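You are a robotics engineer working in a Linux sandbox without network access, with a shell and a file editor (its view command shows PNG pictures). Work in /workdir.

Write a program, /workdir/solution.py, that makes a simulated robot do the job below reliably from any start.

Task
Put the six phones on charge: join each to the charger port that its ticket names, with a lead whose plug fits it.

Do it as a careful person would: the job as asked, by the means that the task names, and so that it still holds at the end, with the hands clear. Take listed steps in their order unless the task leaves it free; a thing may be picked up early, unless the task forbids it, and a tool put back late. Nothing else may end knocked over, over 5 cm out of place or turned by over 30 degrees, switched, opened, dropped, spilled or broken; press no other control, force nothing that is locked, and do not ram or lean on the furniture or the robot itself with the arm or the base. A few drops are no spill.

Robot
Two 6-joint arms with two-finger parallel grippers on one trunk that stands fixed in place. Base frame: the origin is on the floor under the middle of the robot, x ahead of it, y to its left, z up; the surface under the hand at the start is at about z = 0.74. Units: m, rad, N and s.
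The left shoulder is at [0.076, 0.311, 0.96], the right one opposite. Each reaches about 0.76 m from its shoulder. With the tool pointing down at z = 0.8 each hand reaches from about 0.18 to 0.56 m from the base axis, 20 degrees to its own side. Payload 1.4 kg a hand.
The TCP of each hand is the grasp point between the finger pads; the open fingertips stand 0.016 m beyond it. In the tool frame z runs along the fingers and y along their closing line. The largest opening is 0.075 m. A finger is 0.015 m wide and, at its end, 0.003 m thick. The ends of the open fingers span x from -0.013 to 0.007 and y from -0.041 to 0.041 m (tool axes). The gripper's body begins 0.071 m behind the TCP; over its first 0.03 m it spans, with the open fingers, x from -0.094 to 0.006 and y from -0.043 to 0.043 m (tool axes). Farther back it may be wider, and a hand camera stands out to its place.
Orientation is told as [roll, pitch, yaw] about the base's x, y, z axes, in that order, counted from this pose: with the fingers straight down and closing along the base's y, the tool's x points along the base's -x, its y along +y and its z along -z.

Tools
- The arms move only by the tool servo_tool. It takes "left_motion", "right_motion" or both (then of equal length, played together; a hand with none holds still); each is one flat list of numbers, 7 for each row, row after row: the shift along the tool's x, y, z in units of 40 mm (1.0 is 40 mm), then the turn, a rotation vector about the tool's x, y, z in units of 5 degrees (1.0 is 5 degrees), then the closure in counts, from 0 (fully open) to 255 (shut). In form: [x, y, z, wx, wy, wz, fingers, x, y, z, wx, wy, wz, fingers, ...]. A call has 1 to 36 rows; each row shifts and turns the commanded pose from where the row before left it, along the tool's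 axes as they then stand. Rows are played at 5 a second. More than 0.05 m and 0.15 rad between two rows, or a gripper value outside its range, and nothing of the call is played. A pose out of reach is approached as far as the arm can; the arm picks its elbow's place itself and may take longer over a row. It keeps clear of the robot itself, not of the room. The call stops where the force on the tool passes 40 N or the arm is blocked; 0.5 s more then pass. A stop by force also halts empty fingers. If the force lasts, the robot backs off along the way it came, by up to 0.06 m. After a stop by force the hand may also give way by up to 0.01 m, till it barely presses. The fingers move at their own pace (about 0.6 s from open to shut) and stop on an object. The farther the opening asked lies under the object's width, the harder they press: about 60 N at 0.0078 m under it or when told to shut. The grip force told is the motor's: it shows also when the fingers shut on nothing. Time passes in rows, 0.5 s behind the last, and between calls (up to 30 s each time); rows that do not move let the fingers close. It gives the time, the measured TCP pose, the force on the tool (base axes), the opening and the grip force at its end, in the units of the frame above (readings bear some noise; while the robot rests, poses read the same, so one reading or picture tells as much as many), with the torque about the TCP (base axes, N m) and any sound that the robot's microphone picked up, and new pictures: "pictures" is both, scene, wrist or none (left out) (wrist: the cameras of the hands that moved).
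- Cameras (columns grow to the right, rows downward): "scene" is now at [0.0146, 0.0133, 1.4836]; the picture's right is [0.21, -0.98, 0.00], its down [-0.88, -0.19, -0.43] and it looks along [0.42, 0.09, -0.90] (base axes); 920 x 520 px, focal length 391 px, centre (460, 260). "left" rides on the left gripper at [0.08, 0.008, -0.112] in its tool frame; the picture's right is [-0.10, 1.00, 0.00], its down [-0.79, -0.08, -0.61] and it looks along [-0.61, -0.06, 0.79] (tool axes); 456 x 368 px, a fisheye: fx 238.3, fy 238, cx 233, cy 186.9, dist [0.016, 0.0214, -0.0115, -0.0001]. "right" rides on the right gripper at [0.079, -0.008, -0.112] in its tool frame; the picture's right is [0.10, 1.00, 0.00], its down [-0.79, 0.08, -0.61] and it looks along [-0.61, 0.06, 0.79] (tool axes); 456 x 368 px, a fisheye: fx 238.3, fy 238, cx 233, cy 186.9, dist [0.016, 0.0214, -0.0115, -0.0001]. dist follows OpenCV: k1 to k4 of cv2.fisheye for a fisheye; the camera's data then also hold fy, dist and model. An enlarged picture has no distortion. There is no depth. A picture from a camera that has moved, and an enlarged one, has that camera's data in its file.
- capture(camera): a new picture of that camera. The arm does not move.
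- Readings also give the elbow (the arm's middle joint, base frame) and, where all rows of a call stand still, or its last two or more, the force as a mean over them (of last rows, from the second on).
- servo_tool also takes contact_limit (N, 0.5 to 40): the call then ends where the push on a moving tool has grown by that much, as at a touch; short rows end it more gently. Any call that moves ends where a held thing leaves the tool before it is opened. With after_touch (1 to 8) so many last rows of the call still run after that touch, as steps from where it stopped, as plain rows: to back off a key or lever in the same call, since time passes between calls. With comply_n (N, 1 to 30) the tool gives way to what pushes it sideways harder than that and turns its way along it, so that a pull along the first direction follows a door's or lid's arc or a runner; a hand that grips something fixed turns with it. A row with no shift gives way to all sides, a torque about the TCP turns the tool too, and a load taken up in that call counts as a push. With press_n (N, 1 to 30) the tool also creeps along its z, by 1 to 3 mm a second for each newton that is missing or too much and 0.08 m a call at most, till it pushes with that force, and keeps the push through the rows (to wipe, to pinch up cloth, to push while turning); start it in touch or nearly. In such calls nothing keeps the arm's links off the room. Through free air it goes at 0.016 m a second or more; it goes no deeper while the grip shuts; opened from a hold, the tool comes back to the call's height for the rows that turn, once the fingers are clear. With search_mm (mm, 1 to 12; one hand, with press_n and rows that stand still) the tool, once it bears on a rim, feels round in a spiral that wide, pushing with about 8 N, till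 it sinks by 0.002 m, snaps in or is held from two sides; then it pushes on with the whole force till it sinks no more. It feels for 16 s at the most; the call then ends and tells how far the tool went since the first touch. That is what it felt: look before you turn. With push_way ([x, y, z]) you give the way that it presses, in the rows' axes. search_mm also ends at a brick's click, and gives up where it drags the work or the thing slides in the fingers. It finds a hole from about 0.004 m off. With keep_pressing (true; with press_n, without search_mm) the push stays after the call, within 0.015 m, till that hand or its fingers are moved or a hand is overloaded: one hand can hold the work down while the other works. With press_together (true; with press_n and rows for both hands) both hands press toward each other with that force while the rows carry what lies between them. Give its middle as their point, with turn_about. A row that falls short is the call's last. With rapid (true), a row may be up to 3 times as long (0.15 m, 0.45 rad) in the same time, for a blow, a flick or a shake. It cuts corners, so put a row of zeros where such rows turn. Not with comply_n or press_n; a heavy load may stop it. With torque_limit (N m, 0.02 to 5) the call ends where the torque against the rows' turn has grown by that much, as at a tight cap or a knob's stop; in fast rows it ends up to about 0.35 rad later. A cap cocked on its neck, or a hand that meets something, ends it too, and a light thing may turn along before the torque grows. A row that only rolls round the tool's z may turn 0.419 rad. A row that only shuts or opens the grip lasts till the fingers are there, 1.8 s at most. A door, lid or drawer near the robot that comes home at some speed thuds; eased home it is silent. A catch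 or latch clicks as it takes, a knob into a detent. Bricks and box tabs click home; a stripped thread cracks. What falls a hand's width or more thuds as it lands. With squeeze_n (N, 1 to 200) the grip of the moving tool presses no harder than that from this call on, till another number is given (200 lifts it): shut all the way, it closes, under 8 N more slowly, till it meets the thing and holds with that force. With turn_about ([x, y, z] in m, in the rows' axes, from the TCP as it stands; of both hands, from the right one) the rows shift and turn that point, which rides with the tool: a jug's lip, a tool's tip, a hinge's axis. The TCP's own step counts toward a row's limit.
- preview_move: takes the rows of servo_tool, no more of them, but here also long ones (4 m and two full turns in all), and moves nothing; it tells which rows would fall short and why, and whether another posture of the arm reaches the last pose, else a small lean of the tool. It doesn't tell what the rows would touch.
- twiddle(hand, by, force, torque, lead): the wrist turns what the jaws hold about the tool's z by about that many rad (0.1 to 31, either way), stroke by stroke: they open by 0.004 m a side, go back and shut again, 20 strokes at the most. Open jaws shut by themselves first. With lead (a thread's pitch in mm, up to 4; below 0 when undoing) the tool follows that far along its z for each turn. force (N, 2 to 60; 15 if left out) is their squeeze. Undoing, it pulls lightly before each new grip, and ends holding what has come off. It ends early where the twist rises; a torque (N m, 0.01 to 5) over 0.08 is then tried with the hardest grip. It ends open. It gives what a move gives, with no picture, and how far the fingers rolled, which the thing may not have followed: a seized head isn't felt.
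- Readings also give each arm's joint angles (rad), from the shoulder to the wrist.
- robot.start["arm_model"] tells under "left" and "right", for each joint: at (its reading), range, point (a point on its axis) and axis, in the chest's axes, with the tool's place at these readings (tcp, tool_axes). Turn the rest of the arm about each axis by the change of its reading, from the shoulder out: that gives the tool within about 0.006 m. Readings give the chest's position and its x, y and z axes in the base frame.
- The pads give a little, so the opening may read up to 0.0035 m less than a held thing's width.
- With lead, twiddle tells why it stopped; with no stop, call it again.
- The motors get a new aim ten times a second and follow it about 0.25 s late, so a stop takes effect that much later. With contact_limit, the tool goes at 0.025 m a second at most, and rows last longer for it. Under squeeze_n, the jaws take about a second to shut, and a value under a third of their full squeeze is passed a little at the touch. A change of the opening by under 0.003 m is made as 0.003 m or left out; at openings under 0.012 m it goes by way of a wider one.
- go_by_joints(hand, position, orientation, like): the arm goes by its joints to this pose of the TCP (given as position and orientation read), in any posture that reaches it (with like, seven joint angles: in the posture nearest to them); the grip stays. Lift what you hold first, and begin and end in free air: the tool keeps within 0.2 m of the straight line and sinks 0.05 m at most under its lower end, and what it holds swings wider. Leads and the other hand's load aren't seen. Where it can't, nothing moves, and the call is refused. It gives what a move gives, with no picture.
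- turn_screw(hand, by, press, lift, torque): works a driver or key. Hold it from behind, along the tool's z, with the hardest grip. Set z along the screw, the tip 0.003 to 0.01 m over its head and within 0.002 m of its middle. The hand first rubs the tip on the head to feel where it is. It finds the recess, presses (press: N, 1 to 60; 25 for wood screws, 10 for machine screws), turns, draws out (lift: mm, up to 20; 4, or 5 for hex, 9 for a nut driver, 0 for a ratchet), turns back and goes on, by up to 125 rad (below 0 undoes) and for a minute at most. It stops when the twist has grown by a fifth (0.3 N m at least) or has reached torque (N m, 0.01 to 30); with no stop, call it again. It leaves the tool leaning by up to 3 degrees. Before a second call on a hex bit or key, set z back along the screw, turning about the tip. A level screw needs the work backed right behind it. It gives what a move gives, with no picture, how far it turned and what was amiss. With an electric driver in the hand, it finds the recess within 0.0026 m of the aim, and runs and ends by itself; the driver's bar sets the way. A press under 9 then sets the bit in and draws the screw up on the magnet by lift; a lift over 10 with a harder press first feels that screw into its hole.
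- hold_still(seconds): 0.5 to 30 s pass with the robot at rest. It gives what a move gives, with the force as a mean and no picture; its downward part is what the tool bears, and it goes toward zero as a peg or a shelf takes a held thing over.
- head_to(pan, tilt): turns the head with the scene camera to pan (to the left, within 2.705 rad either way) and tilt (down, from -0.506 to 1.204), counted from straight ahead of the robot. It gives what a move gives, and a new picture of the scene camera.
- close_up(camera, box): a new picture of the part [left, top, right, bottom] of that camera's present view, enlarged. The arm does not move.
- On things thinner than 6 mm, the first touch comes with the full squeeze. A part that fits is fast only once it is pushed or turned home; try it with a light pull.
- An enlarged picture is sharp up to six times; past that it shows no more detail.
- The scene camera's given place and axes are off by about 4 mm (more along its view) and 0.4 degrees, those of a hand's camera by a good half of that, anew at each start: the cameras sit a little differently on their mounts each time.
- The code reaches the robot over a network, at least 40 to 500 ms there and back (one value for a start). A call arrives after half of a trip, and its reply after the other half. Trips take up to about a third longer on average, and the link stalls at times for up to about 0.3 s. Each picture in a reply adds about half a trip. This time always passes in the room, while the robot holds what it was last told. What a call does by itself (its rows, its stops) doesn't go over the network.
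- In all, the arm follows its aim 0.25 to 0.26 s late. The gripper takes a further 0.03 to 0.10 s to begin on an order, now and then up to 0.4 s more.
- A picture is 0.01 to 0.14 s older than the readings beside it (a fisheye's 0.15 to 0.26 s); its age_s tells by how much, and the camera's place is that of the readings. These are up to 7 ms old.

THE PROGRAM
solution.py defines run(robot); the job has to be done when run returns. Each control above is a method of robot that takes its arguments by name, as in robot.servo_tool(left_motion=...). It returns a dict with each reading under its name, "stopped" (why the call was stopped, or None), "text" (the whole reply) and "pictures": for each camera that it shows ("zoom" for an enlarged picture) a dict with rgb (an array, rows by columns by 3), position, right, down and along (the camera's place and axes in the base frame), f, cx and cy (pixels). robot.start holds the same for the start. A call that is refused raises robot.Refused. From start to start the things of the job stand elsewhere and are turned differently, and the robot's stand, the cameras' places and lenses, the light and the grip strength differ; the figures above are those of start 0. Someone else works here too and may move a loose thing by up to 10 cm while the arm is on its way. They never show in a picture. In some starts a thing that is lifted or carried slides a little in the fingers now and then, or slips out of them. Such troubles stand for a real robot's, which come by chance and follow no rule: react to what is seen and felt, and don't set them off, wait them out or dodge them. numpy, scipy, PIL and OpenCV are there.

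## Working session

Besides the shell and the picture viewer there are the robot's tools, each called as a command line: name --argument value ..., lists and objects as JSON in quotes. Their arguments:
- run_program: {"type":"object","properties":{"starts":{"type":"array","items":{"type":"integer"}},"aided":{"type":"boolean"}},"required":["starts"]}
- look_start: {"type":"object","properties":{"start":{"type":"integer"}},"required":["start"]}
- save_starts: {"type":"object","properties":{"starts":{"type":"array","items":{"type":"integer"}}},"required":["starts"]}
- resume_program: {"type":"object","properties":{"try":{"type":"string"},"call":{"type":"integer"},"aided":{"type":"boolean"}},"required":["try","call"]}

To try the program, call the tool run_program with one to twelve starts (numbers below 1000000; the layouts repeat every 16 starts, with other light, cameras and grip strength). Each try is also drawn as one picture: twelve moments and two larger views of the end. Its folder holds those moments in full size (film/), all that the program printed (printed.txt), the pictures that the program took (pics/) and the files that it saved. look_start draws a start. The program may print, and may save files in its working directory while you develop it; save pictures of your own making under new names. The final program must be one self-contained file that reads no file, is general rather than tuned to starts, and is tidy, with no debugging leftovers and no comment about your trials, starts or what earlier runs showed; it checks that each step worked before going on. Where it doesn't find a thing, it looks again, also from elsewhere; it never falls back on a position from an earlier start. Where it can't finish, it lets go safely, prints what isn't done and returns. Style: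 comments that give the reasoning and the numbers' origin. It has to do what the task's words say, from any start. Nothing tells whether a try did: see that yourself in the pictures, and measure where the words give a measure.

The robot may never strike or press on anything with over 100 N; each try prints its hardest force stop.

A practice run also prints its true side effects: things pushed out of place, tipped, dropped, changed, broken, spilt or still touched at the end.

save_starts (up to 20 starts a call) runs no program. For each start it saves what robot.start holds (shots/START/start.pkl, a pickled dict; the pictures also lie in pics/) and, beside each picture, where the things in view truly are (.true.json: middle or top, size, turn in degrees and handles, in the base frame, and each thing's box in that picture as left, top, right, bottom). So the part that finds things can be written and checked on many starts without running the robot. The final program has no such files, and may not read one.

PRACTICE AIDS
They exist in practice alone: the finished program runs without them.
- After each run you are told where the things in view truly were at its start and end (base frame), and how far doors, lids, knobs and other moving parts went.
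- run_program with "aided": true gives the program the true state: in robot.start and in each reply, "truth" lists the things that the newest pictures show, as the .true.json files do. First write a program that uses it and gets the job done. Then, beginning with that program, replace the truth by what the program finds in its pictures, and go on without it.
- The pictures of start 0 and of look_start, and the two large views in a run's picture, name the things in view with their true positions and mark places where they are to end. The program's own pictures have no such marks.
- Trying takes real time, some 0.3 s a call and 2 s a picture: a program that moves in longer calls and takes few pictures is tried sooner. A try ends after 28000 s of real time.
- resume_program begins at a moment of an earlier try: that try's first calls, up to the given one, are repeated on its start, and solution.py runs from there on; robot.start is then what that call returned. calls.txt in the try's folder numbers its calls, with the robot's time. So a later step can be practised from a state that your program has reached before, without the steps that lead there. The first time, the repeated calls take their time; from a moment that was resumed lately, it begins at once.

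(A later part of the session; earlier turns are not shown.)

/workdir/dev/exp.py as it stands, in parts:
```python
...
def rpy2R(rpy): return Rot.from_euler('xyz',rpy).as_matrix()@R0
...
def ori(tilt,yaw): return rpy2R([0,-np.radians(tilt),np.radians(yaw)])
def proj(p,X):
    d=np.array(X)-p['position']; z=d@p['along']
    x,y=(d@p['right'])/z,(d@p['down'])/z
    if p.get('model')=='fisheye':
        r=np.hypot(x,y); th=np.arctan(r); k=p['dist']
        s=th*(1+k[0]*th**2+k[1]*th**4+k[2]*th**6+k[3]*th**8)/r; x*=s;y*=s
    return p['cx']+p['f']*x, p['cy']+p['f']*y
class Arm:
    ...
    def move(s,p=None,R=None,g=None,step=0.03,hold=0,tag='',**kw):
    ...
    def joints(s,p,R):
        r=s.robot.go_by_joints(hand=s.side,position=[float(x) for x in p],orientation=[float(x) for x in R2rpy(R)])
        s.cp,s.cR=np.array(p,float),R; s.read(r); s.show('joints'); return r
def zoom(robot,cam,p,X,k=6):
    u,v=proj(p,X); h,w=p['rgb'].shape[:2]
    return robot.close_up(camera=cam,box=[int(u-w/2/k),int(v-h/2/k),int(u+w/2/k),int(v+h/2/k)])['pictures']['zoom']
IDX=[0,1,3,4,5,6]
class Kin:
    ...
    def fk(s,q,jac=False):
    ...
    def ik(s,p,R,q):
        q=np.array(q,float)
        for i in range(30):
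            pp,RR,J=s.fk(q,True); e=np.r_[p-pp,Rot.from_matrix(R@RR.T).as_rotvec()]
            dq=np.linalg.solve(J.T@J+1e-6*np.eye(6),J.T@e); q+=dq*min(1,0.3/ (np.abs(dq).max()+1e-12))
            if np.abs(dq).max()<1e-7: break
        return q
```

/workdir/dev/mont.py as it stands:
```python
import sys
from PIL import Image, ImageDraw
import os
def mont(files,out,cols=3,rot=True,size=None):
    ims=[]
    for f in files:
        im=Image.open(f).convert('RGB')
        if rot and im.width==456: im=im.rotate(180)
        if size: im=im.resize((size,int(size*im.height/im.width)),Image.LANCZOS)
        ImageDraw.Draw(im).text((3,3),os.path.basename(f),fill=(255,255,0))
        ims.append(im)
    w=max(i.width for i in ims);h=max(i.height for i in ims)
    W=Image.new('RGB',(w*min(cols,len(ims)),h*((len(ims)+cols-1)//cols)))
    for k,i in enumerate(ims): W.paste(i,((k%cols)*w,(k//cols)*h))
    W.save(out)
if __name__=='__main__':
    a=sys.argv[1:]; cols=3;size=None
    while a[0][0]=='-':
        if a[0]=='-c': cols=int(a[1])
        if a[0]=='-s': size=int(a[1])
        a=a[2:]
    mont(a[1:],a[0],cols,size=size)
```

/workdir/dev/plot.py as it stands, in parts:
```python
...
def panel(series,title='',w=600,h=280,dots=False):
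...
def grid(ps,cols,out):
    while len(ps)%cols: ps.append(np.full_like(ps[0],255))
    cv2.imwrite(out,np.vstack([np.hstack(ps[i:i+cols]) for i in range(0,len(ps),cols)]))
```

View /workdir/v/a.png

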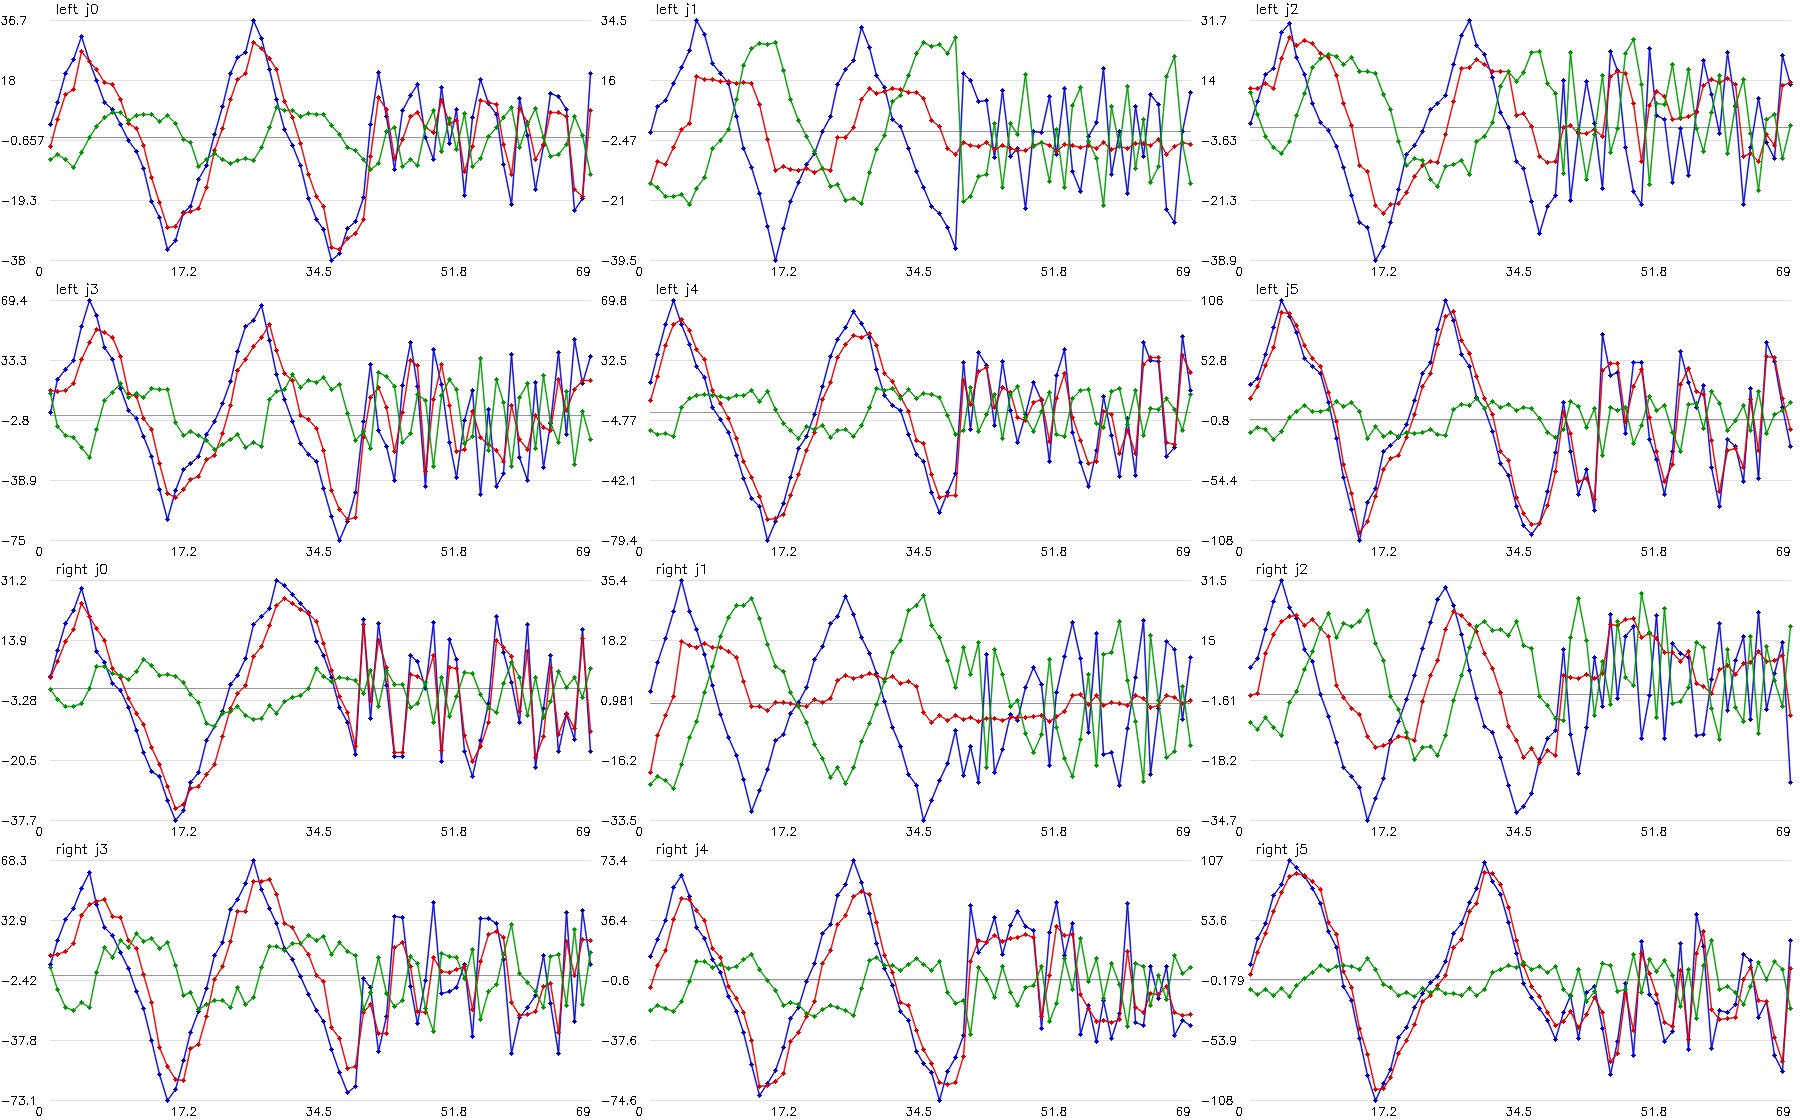

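```bash
cd /workdir; cat > solution.py <<'E'
import sys; sys.path.insert(0,'/workdir/dev')
from exp import *
def run(robot):
    rng=np.random.default_rng(0)
    log=[]
    for side,sg in (('left',1),):
        A=Arm(robot,side); K=Kin(robot.start['arm_model'][side])
        A.move([0.50,0.15*sg,0.84],ori(30,0),g=200,tag='above',hold=3)
        q0=K.ik(A.cp,A.cR,np.array(A.r[side+'_joint angles'])[IDX])
        q=q0.copy()
        st=np.array([.5,1,1,1,1,1])*1e-3
        for d,n in ((1,45),(-1,90),(1,70)):
          for i in range(n):
            q=q+d*st
            p,R=K.fk(q); r=A.move(p,R)
            log.append((side,q.copy(),p,R,{k:v for k,v in r.items() if k!='pictures'}))
    pickle.dump((robot.start['arm_model'],log),open('log.pkl','wb'))
    print('\n'*2000)
E
```

```text
(no output)
```

run_program --starts '[2]'

```text
start 2: the program ran to its end; ended at 186 s after 206 calls; force stops 0; side effects: none; picture: runs/005_start2/film.png
truly, at the start (base frame, m): white lead middle [0.325, 0.043, 0.743]; white wide plug middle [0.465, 0.013, 0.744], turned -112.0 degrees; white small plug middle [0.451, -0.027, 0.744], turned -111.0 degrees; black lead middle [0.337, 0.402, 0.742]; black wide plug middle [0.468, 0.344, 0.744], turned -122.0 degrees; black pin plug middle [0.449, 0.306, 0.744], turned -122.0 degrees; yellow lead middle [0.273, -0.22, 0.742]; yellow wide plug middle [0.413, -0.247, 0.744], turned -110.0 degrees; yellow small plug middle [0.4, -0.287, 0.744], turned -110.0 degrees; teal lead middle [0.313, 0.187, 0.742]; teal wide plug middle [0.45, 0.231, 0.744], turned -81.0 degrees; teal small plug middle [0.457, 0.189, 0.744], turned -81.0 degrees; pink lead middle [0.311, 0.113, 0.743]; pink wide plug middle [0.456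, 0.128, 0.744], turned -91.0 degrees; pink small plug middle [0.45, 0.088, 0.744], turned -92.0 degrees; brown lead middle [0.337, -0.193, 0.742]
truly, at the end (base frame, m): white lead middle [0.325, 0.043, 0.743]; white wide plug middle [0.465, 0.013, 0.744], turned -112.0 degrees; white small plug middle [0.451, -0.027, 0.744], turned -111.0 degrees; black lead middle [0.337, 0.402, 0.742]; black wide plug middle [0.468, 0.344, 0.744], turned -122.0 degrees; black pin plug middle [0.449, 0.306, 0.744], turned -122.0 degrees; yellow lead middle [0.273, -0.22, 0.742]; yellow wide plug middle [0.413, -0.247, 0.744], turned -110.0 degrees; yellow small plug middle [0.4, -0.287, 0.744], turned -110.0 degrees; teal lead middle [0.313, 0.187, 0.742]; teal wide plug middle [0.45, 0.231, 0.744], turned -81.0 degrees; teal small plug middle [0.457, 0.189, 0.744], turned -81.0 degrees; pink lead middle [0.311, 0.113, 0.743]; pink wide plug middle [0.456, 0.128, 0.744], turned -91.0 degrees; pink small plug middle [0.45, 0.088, 0.744], turned -92.0 degrees; brown lead middle [0.337, -0.193, 0.742]
 0.0 stop None
 t 182.9 p [0.4952 0.1503 0.8353] err mm [10.3 -3.1 12.6] rot [-1.5 -2.4 -0.2] F [-0.1  0.8  1.8] w 0.0163 0.0 stop None
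 t 184.0 p [0.4941 0.1507 0.834 ] err mm [ 9.9 -2.8 12. ] rot [-1.4 -2.4 -0.1] F [-0.1  1.1  1.4] w 0.0163 0.0 stop None
 t 184.8 p [0.4935 0.151  0.833 ] err mm [10.  -2.7 11.8] rot [-1.4 -2.3 -0.1] F [ 0.3 -0.4  1.9] w 0.0163 0.0 stop None
 t 185.7 p [0.4932 0.1512 0.8324] err mm [10.4 -2.7 11.9] rot [-1.4 -2.4 -0.1] F [-0.4  0.6  1.5] w 0.0163 0.0 stop None
```

```bash
cd /workdir; python3 - <<'E'
import sys,glob; sys.path.insert(0,'dev')
from exp import *; from plot import *
ps=[]
m,log=pickle.load(open(glob.glob('runs/005*/log.pkl')[0],'rb'))
side='left'
K=Kin(m[side]); L=log; n=len(L)
qc=np.array([l[1] for l in L]); qm=np.array([np.array(l[4][side+'_joint angles'])[IDX] for l in L])
qk=np.array([K.ik(np.array(l[4][side+'_position']),rpy2R(l[4][side+'_orientation']),q) for q,l in zip(qm,L)])
e=qk-qc
for j in range(6): ps.append(panel([(range(n),(qc[:,j]-qc[:,j].mean())*1e3),(range(n),(qk[:,j]-qc[:,j].mean())*1e3),(range(n),e[:,j]*1e3),(range(n),(qm[:,j]-qc[:,j].mean())*1e3)],f'{side} j{j}',w=900,h=380))
grid(ps,2,'v/a.png')
E
```

```text
(no output)
```

View /workdir/v/a.png

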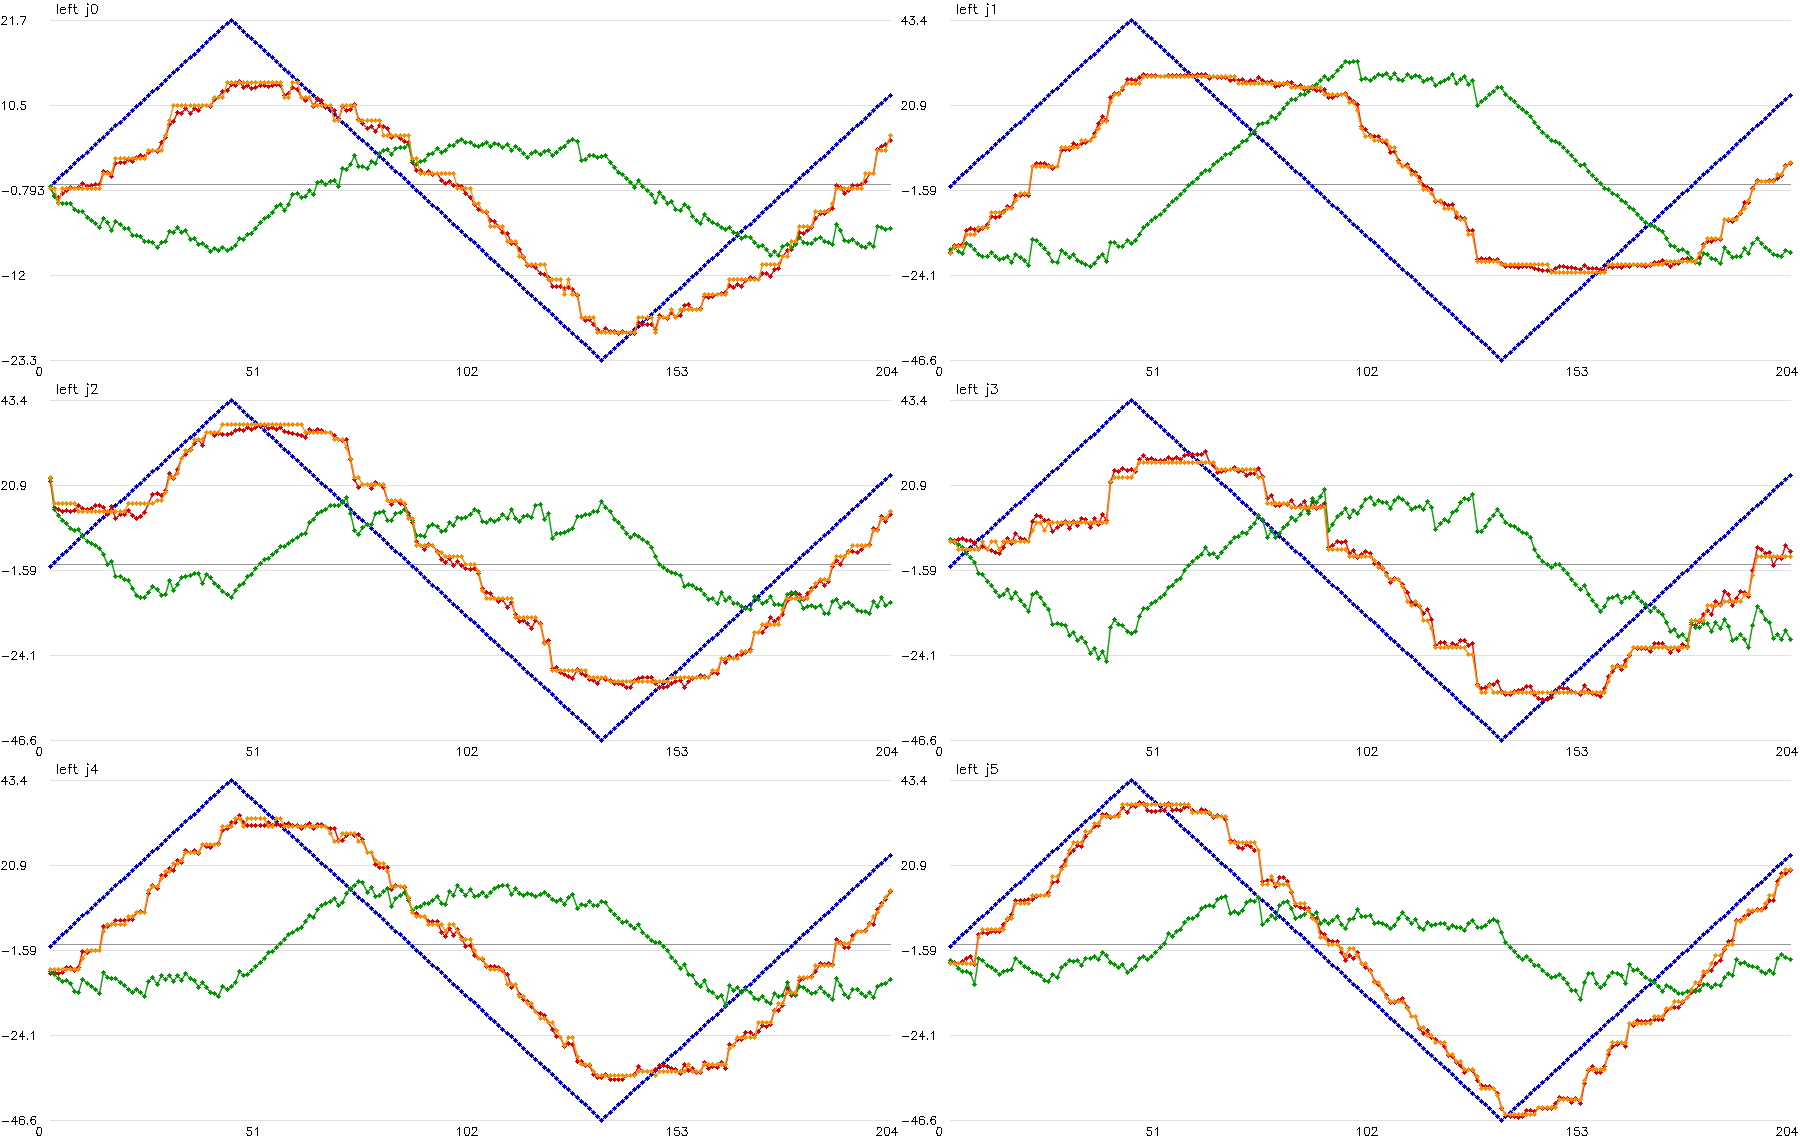

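```bash
cd /workdir; cat >> dev/exp.py <<'E'
UP=np.array([.0065,.019,.011,.017,.012,.009]); DN=np.array([.005,.027,.014,.014,.012,.008])
class JArm(Arm):
    def __init__(s,robot,side,model=None,cmd=None):
        s.K=Kin((model or robot.start['arm_model'])[side]); super().__init__(robot,side)
        if cmd: s.cp,s.cR,s.g=cmd
    def read(s,r):
        super().read(r); s.q=s.K.ik(s.p,s.R,np.array(r[s.side+'_joint angles'])[IDX])
    def show(s,tag=''):
        if tag is not None: super().show(tag)
    def goto(s,p,R,g=None,tol=1e-3,n=6,tag='',**kw):
        p=np.array(p,float); qd=s.K.ik(p,R,s.q)
        for i in range(n):
            d=qd-s.q; w=np.clip(d/0.003,-1,1)
            qc=qd+np.where(w>0,UP,DN)*w+(1-abs(w))*(UP-DN)/2
            r=s.move(*s.K.fk(qc),g=g,tag=None,hold=1,**kw)
            e=s.p-p
            print(tag,i,'err',np.round(e*1e3,1),np.round(np.degrees(Rot.from_matrix(s.R@R.T).as_rotvec()),1),'F',s.F,r['stopped'])
            if np.linalg.norm(e)<tol or r['stopped']: break
        return r
    def save(s): pickle.dump((s.cp,s.cR,s.g),open(f'/workdir/dev/cmd_{s.side}.pkl','wb'))
def model(n): return pickle.load(open(f'/workdir/shots/{n}/start.pkl','rb'))['arm_model']
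def cmd(side): return pickle.load(open(f'/workdir/dev/cmd_{side}.pkl','rb'))
def wz(robot,A,off,k=4):
    # zoom of own camera at a point in the tool frame
    m=1 if A.side=='left' else -1
    p=dict(position=np.array([.08,.008*m,-.112]),right=np.array([-.1*m,1,0]),down=np.array([-.79,-.08*m,-.61]),along=np.array([-.61,-.06*m,.79]),f=238.3,cx=233,cy=186.9,model='fisheye',dist=[0.016,0.0214,-0.0115,-0.0001])
    u,v=proj(p,np.array(off)); h=228/k
    return robot.close_up(camera=A.side,box=[int(u-h),int(v-h),int(u+h),int(v+h)])['pictures']['zoom']
E
cat > solution.py <<'E'
import sys; sys.path.insert(0,'/workdir/dev')
from exp import *
def run(robot):
    L=JArm(robot,'left'); Rt=JArm(robot,'right')
    Rt.joints([0.3,-0.3,0.9],ori(30,0))
    R=ori(30,-31); a=np.array([np.cos(np.radians(-31)),np.sin(np.radians(-31)),0])
    P=np.array([0.433,0.081,0.744])
    tcp=P-a*0.012
    L.goto(tcp+[0,0,0.06],R,g=140,n=1)
    L.goto(tcp+[0,0,0.03],R,tag='above')
    wz(robot,L,[0,0,0.02],3)
    Rt.joints([0.36,-0.10,0.79],ori(35,70))
    r=robot.capture(camera='right'); pr=r['pictures']['right']
    for k in range(12):
        L.goto(tcp+[0,0,0.026-0.002*k],R,n=1,tag=f'down {0.744+0.026-0.002*k:.3f}')
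        if k%3==2:
            wz(robot,L,[0,0,0.016],5); zoom(robot,'right',pr,P,5)
    L.save(); Rt.save()
E
```

```text
(no output)
```

run_program --starts '[0]'

```text
start 0: the program ran to its end; ended at 25 s after 29 calls; force stops 0; side effects: none; picture: runs/006_start0/film.png
truly, at the start (base frame, m): white lead middle [0.346, -0.005, 0.742]; white wide plug middle [0.488, -0.022, 0.744], turned -105.0 degrees; white small plug middle [0.478, -0.062, 0.744], turned -105.0 degrees; black lead middle [0.37, 0.342, 0.742]; black wide plug middle [0.514, 0.342, 0.744], turned -98.0 degrees; black pin plug middle [0.511, 0.3, 0.744], turned -98.0 degrees; yellow lead middle [0.37, -0.192, 0.742]; yellow wide plug middle [0.514, -0.171, 0.744], turned -112.0 degrees; yellow small plug middle [0.499, -0.21, 0.744], turned -112.0 degrees; teal lead middle [0.333, 0.289, 0.743]; teal wide plug middle [0.468, 0.248, 0.744], turned -110.0 degrees; teal small plug middle [0.455, 0.208, 0.744], turned -117.0 degrees; pink lead middle [0.301, 0.136, 0.742]; pink wide plug middle [0.433, 0.081, 0.744], turned -121.0 degrees; pink small plug middle [0.412, 0.044, 0.744], turned -121.0 degrees; brown lead middle [0.275, -0.083, 0.742]
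truly, at the end (base frame, m): white lead middle [0.346, -0.005, 0.742]; white wide plug middle [0.488, -0.022, 0.744], turned -105.0 degrees; white small plug middle [0.478, -0.062, 0.744], turned -105.0 degrees; black lead middle [0.37, 0.342, 0.742]; black wide plug middle [0.514, 0.342, 0.744], turned -98.0 degrees; black pin plug middle [0.511, 0.3, 0.744], turned -98.0 degrees; yellow lead middle [0.37, -0.192, 0.742]; yellow wide plug middle [0.514, -0.171, 0.744], turned -112.0 degrees; yellow small plug middle [0.499, -0.21, 0.744], turned -112.0 degrees; teal lead middle [0.333, 0.289, 0.743]; teal wide plug middle [0.468, 0.248, 0.744], turned -110.0 degrees; teal small plug middle [0.455, 0.208, 0.744], turned -117.0 degrees; pink lead middle [0.301, 0.136, 0.742]; pink wide plug middle [0.433, 0.081, 0.744], turned -121.0 degrees; pink small plug middle [0.412, 0.044, 0.744], turned -121.0 degrees; brown lead middle [0.275, -0.083, 0.742]
joints t 1.4 p [ 0.2883 -0.2969  0.8978] err mm [-11.7   3.1  -2.2] rot [ 1.1  4.  -1.7] F [2.  1.5 1.6] w 0.075 0.1 stop None
 0 err [-12.1   0.8  -9.5] [ 0.2  2.5 -0.7] F [-3.6  2.3  0.8] None
above 0 err [-1.5  1.7 -2.1] [0.5 0.5 0.2] F [ 0.4 -0.6  1.8] None
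above 1 err [-1.1 -0.6 -1.3] [0.2 0.3 0. ] F [ 2.1 -1.1 -1. ] None
above 2 err [0.9 0.3 0.4] [-0.  -0.2  0.1] F [ 2.2 -1.1 -2. ] None
above 3 err [-0.5 -0.4 -0.2] [ 0.1  0.  -0.2] F [-0.1 -0.9  0.8] None
joints t 11.4 p [ 0.3446 -0.1137  0.7848] err mm [-15.4 -13.7  -5.2] rot [-2.7  3.7 -3.7] F [-3.9 -1.4 -0.4] w 0.075 0.1 stop None
down 0.770 0 err [-1.2  1.1 -1.2] [0.3 0.3 0.1] F [-0.7 -0.4  2.5] None
down 0.768 0 err [-1.9  0.4 -1.7] [ 0.3  0.4 -0.2] F [-1.4  1.   1.7] None
down 0.766 0 err [0.6 0.4 0.8] [ 0.1 -0.   0.1] F [ 0.1 -0.6  2.2] None
down 0.764 0 err [-2.3  0.8 -1. ] [ 0.2  0.2 -0.1] F [-1.1 -0.3  1.8] None
down 0.762 0 err [-0.9  1.1 -0.6] [0.1 0.2 0. ] F [-2.3  0.7  1.8] None
down 0.760 0 err [-0.7  0.   0.5] [ 0.1 -0.  -0.1] F [-1.4  1.9  2.1] None
down 0.758 0 err [ 0.3  0.  -0.1] [ 0.  -0.1  0.1] F [-2.9  1.9  2.3] None
down 0.756 0 err [-0.5 -0.4  0.7] [-0.  -0.  -0.1] F [-0.4  0.3  1.9] None
down 0.754 0 err [-0.6  0.3  0.2] [0.2 0.1 0.1] F [-1.4  1.6  4.2] None
down 0.752 0 err [-0.9  0.   2. ] [ 0.1  0.2 -0.1] F [-2.   1.4  5.9] None
down 0.750 0 err [-0.6  0.5  3.9] [0.3 0.2 0.1] F [-3.1  1.8  7.3] None
down 0.748 0 err [-0.9  0.1  5.8] [ 0.   0.2 -0.1] F [-2.7  1.1  9.3] None
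```

```bash
cd /workdir; d=$(ls -d runs/* | tail -1); cat $d/printed.txt | head -40; python3 dev/mont.py -c 4 v/a.png $(ls $d/pics/*.png | grep -v -e 000_ -e scene)
```

```text
joints t 1.4 p [ 0.2883 -0.2969  0.8978] err mm [-11.7   3.1  -2.2] rot [ 1.1  4.  -1.7] F [2.  1.5 1.6] w 0.075 0.1 stop None
 0 err [-12.1   0.8  -9.5] [ 0.2  2.5 -0.7] F [-3.6  2.3  0.8] None
above 0 err [-1.5  1.7 -2.1] [0.5 0.5 0.2] F [ 0.4 -0.6  1.8] None
above 1 err [-1.1 -0.6 -1.3] [0.2 0.3 0. ] F [ 2.1 -1.1 -1. ] None
above 2 err [0.9 0.3 0.4] [-0.  -0.2  0.1] F [ 2.2 -1.1 -2. ] None
above 3 err [-0.5 -0.4 -0.2] [ 0.1  0.  -0.2] F [-0.1 -0.9  0.8] None
joints t 11.4 p [ 0.3446 -0.1137  0.7848] err mm [-15.4 -13.7  -5.2] rot [-2.7  3.7 -3.7] F [-3.9 -1.4 -0.4] w 0.075 0.1 stop None
down 0.770 0 err [-1.2  1.1 -1.2] [0.3 0.3 0.1] F [-0.7 -0.4  2.5] None
down 0.768 0 err [-1.9  0.4 -1.7] [ 0.3  0.4 -0.2] F [-1.4  1.   1.7] None
down 0.766 0 err [0.6 0.4 0.8] [ 0.1 -0.   0.1] F [ 0.1 -0.6  2.2] None
down 0.764 0 err [-2.3  0.8 -1. ] [ 0.2  0.2 -0.1] F [-1.1 -0.3  1.8] None
down 0.762 0 err [-0.9  1.1 -0.6] [0.1 0.2 0. ] F [-2.3  0.7  1.8] None
down 0.760 0 err [-0.7  0.   0.5] [ 0.1 -0.  -0.1] F [-1.4  1.9  2.1] None
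down 0.758 0 err [ 0.3  0.  -0.1] [ 0.  -0.1  0.1] F [-2.9  1.9  2.3] None
down 0.756 0 err [-0.5 -0.4  0.7] [-0.  -0.  -0.1] F [-0.4  0.3  1.9] None
down 0.754 0 err [-0.6  0.3  0.2] [0.2 0.1 0.1] F [-1.4  1.6  4.2] None
down 0.752 0 err [-0.9  0.   2. ] [ 0.1  0.2 -0.1] F [-2.   1.4  5.9] None
down 0.750 0 err [-0.6  0.5  3.9] [0.3 0.2 0.1] F [-3.1  1.8  7.3] None
down 0.748 0 err [-0.9  0.1  5.8] [ 0.   0.2 -0.1] F [-2.7  1.1  9.3] None
```

View /workdir/v/a.png

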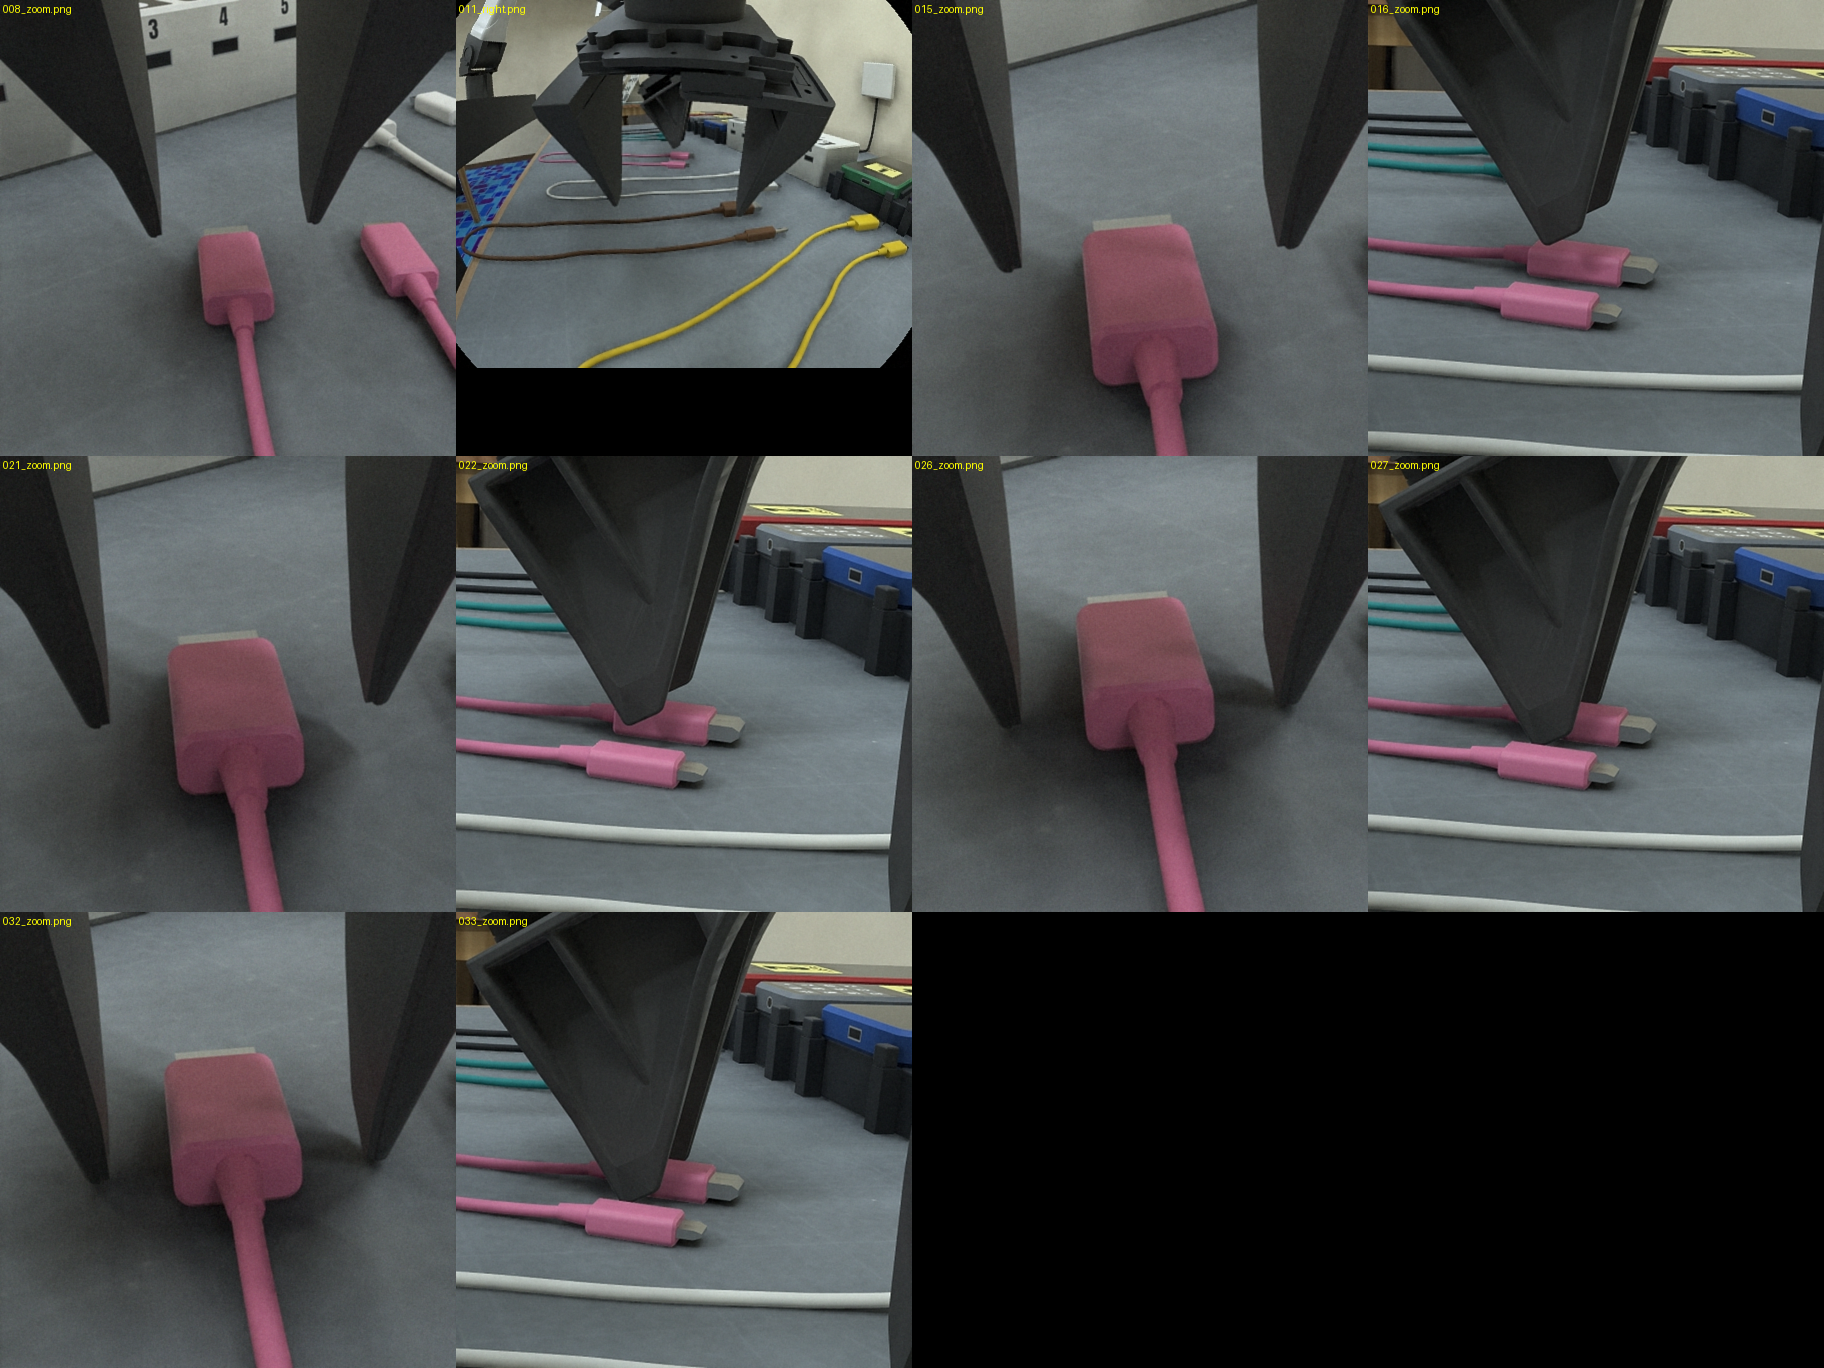

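```bash
cd /workdir; tail -3 runs/006_start0/calls.txt; cp dev/cmd_left.pkl dev/cmd_left_a.pkl; cp dev/cmd_right.pkl dev/cmd_right_a.pkl; cat > solution.py <<'E'
import sys; sys.path.insert(0,'/workdir/dev')
from exp import *
def run(robot):
    L=JArm(robot,'left',model(0),cmd('left_a')); Rt=JArm(robot,'right',model(0),cmd('right_a'))
    pr=robot.capture(camera='right')['pictures']['right']
    R=ori(30,-31); P=np.array([0.433,0.081,0.744])
    L.move(L.cp+[0,0,0.005])
    L.move(g=255,hold=3)
    wz(robot,L,[0,0,0.016],5); zoom(robot,'right',pr,P,5)
    L.goto(L.p+[0,0,0.04],R,n=1)
    wz(robot,L,[0,0,0.016],5); zoom(robot,'right',pr,L.p,5)
    R=ori(30,0)
    L.goto([0.49,0.072,0.785],R,n=3)
    Rt.goto([0.46,-0.09,0.79],ori(35,60),n=2)
    pr=robot.capture(camera='right')['pictures']['right']
    wz(robot,L,[0,0,0.016],5); zoom(robot,'right',pr,[0.53,0.072,0.77],5)
    L.goto([0.50,0.072,0.78],R,n=3)
    wz(robot,L,[0,0,0.016],5); zoom(robot,'right',pr,[0.53,0.072,0.77],5)
    robot.capture(camera='scene')
    L.save(); Rt.save()
E
```

```text
27 24.8 s servo_tool
28 24.9 s close_up
29 25.1 s close_up
```

resume_program --try "runs/006_start0" --call 29

```text
start 0: the program ran to its end; ended at 40 s after 22 calls; force stops 0; side effects: ch lead pink a is still touched; picture: runs/007_start0/film.png
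truly, at the start (base frame, m): white lead middle [0.346, -0.005, 0.742]; white wide plug middle [0.488, -0.022, 0.744], turned -105.0 degrees; white small plug middle [0.478, -0.062, 0.744], turned -105.0 degrees; black lead middle [0.37, 0.342, 0.742]; black wide plug middle [0.514, 0.342, 0.744], turned -98.0 degrees; black pin plug middle [0.511, 0.3, 0.744], turned -98.0 degrees; yellow lead middle [0.37, -0.192, 0.742]; yellow wide plug middle [0.514, -0.171, 0.744], turned -112.0 degrees; yellow small plug middle [0.499, -0.21, 0.744], turned -112.0 degrees; teal lead middle [0.333, 0.289, 0.743]; teal wide plug middle [0.468, 0.248, 0.744], turned -110.0 degrees; teal small plug middle [0.455, 0.208, 0.744], turned -117.0 degrees; pink lead middle [0.301, 0.136, 0.742]; pink wide plug middle [0.433, 0.081, 0.744], turned -121.0 degrees; pink small plug middle [0.412, 0.044, 0.744], turned -121.0 degrees; brown lead middle [0.275, -0.083, 0.742]
truly, at the end (base frame, m): white lead middle [0.346, -0.005, 0.742]; white wide plug middle [0.488, -0.022, 0.744], turned -105.0 degrees; white small plug middle [0.478, -0.062, 0.744], turned -105.0 degrees; black lead middle [0.37, 0.342, 0.742]; black wide plug middle [0.514, 0.342, 0.744], turned -98.0 degrees; black pin plug middle [0.511, 0.3, 0.744], turned -98.0 degrees; yellow lead middle [0.37, -0.192, 0.742]; yellow wide plug middle [0.514, -0.171, 0.744], turned -112.0 degrees; yellow small plug middle [0.499, -0.21, 0.744], turned -112.0 degrees; teal lead middle [0.333, 0.289, 0.743]; teal wide plug middle [0.468, 0.248, 0.744], turned -110.0 degrees; teal small plug middle [0.455, 0.208, 0.744], turned -117.0 degrees; pink lead middle [0.353, 0.126, 0.746]; pink wide plug middle [0.509, 0.071,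 0.767], turned -91.0 degrees; pink small plug middle [0.414, 0.04, 0.744], turned -108.0 degrees; brown lead middle [0.275, -0.083, 0.742]
 t 26.1 p [0.4218 0.0876 0.754 ] err mm [ 4.6 -1.2 10. ] rot [-0.1 -0.8  0.2] F [-1.   1.5  8.1] w 0.0333 0.1 stop None
 t 27.7 p [0.4222 0.0868 0.7541] err mm [ 5.  -2.  10.1] rot [-0.2 -0.9  0.1] F [-2.2  0.8  4.6] w 0.0149 59.5 stop None
 0 err [ 0.6 -0.5  1.2] [-0.3 -0.3 -0.2] F [-0.3  0.4 -2.1] None
 0 err [-0.8  0.4 -1.5] [ 0.2  0.3 -0.6] F [-4.2  3.3  1.8] None
 1 err [-1.4  1.8 -0.6] [ 0.3  0.4 -0.1] F [ 1.  -0.6 -1.2] None
 2 err [-0.8  0.8 -1.1] [0.1 0.3 0.2] F [-1.8  1.9  0.7] None
 0 err [-1.  -1.6 -1.3] [-0.2 -0.   0.2] F [-5.2 -1.1  1.3] None
 1 err [-1.5 -0.4 -0.5] [-0.1  0.3  0.1] F [-3.7 -1.9 -0.5] None
 0 err [-2.2 -0.1 -2.6] [ 0.1  0.4 -0. ] F [-5.   3.   0.7] None
 1 err [ 2.  -2.   1.6] [-0.2 -0.4 -0. ] F [-2.   0.1 -1.3] None
 2 err [-1.9  0.1 -1.4] [ 0.1  0.3 -0.1] F [ 1.6 -2.2 -0.4] None
```

```bash
cd /workdir; d=$(ls -d runs/* | tail -1); tail -2 $d/calls.txt; python3 dev/mont.py -c 4 v/a.png $(ls $d/pics/*zoom.png | tail -8)
```

```text
50 40.0 s close_up
51 40.1 s capture
```

View /workdir/v/a.png

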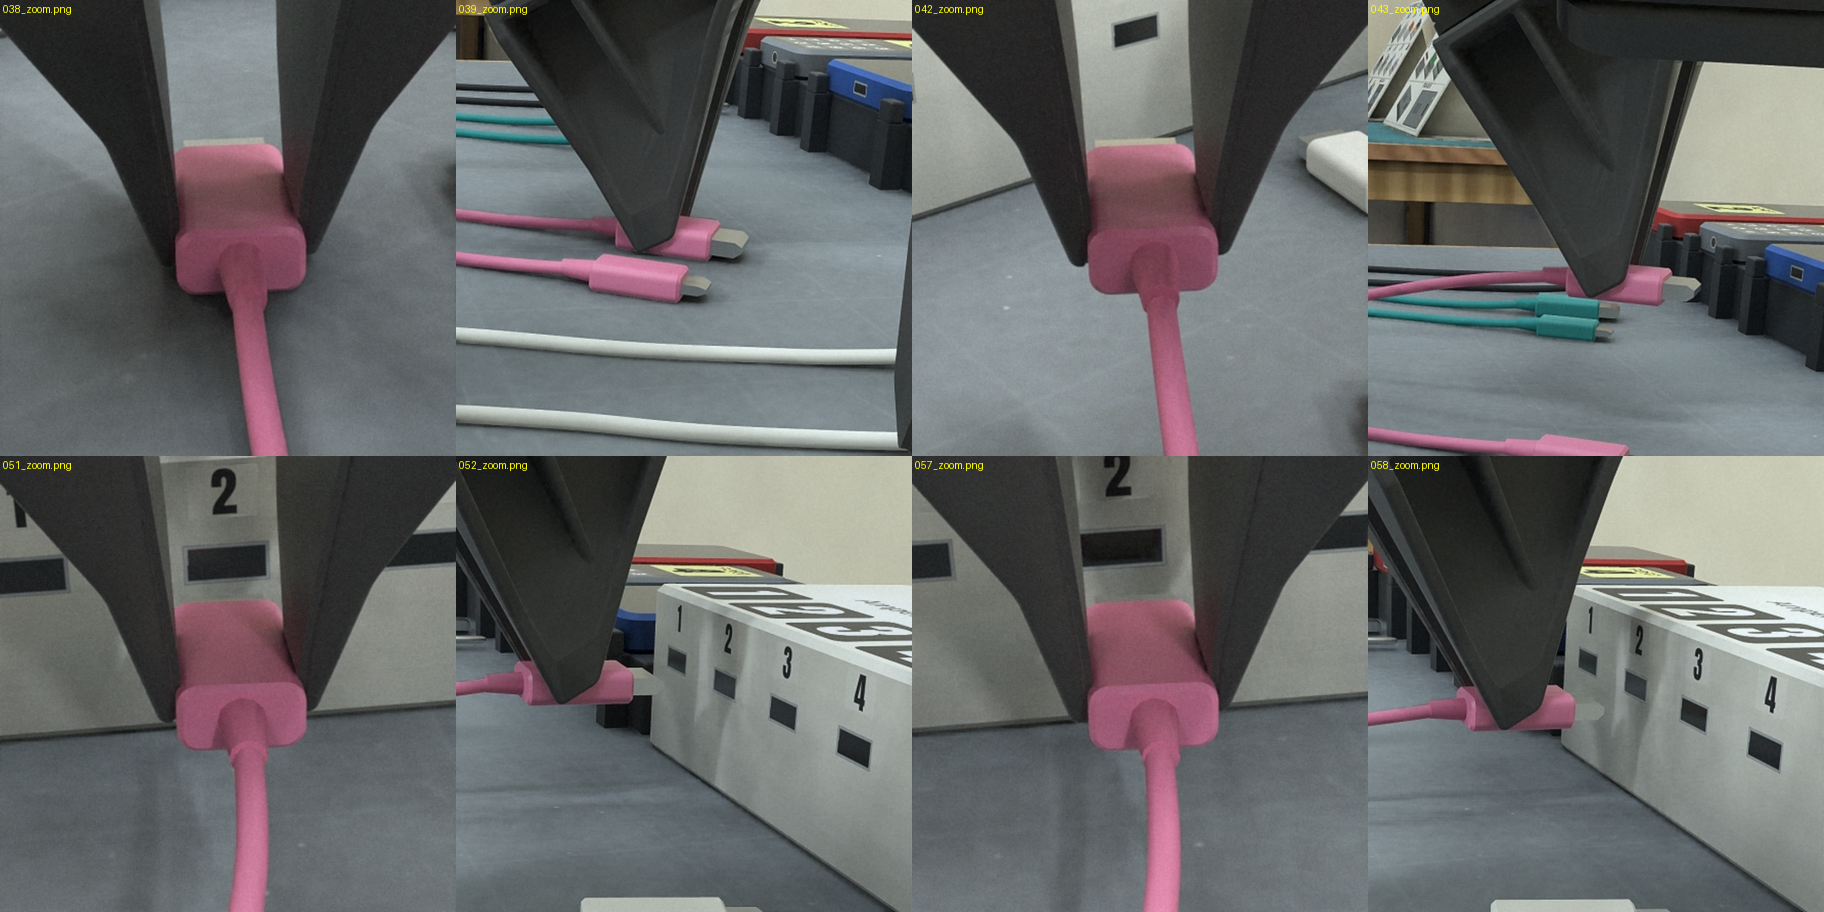

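```bash
cd /workdir; cp dev/cmd_left.pkl dev/cmd_left_b.pkl; cp dev/cmd_right.pkl dev/cmd_right_b.pkl; cat > solution.py <<'E'
import sys; sys.path.insert(0,'/workdir/dev')
from exp import *
def run(robot):
    L=JArm(robot,'left',model(0),cmd('left_b')); Rt=JArm(robot,'right',model(0),cmd('right_b'))
    pr=robot.capture(camera='right')['pictures']['right']
    R=ori(30,0)
    def look(): wz(robot,L,[0,0,0.016],5); zoom(robot,'right',pr,[0.53,0.072,0.77],5)
    for x in np.arange(0.504,0.53,0.002):
        L.goto([x,0.073,0.783],R,n=1,tag=f'{x:.3f}')
        if x-L.p[0]>0.003: break
    look()
    r=L.move(hold=3,press_n=15,search_mm=4,push_way=[float(v) for v in R.T@[1,0,0]])
    print(r['text'])
    look()
    L.move(hold=1)
    L.move(g=170,hold=3)
    look()
    L.save(); Rt.save()
E
```

```text
(no output)
```

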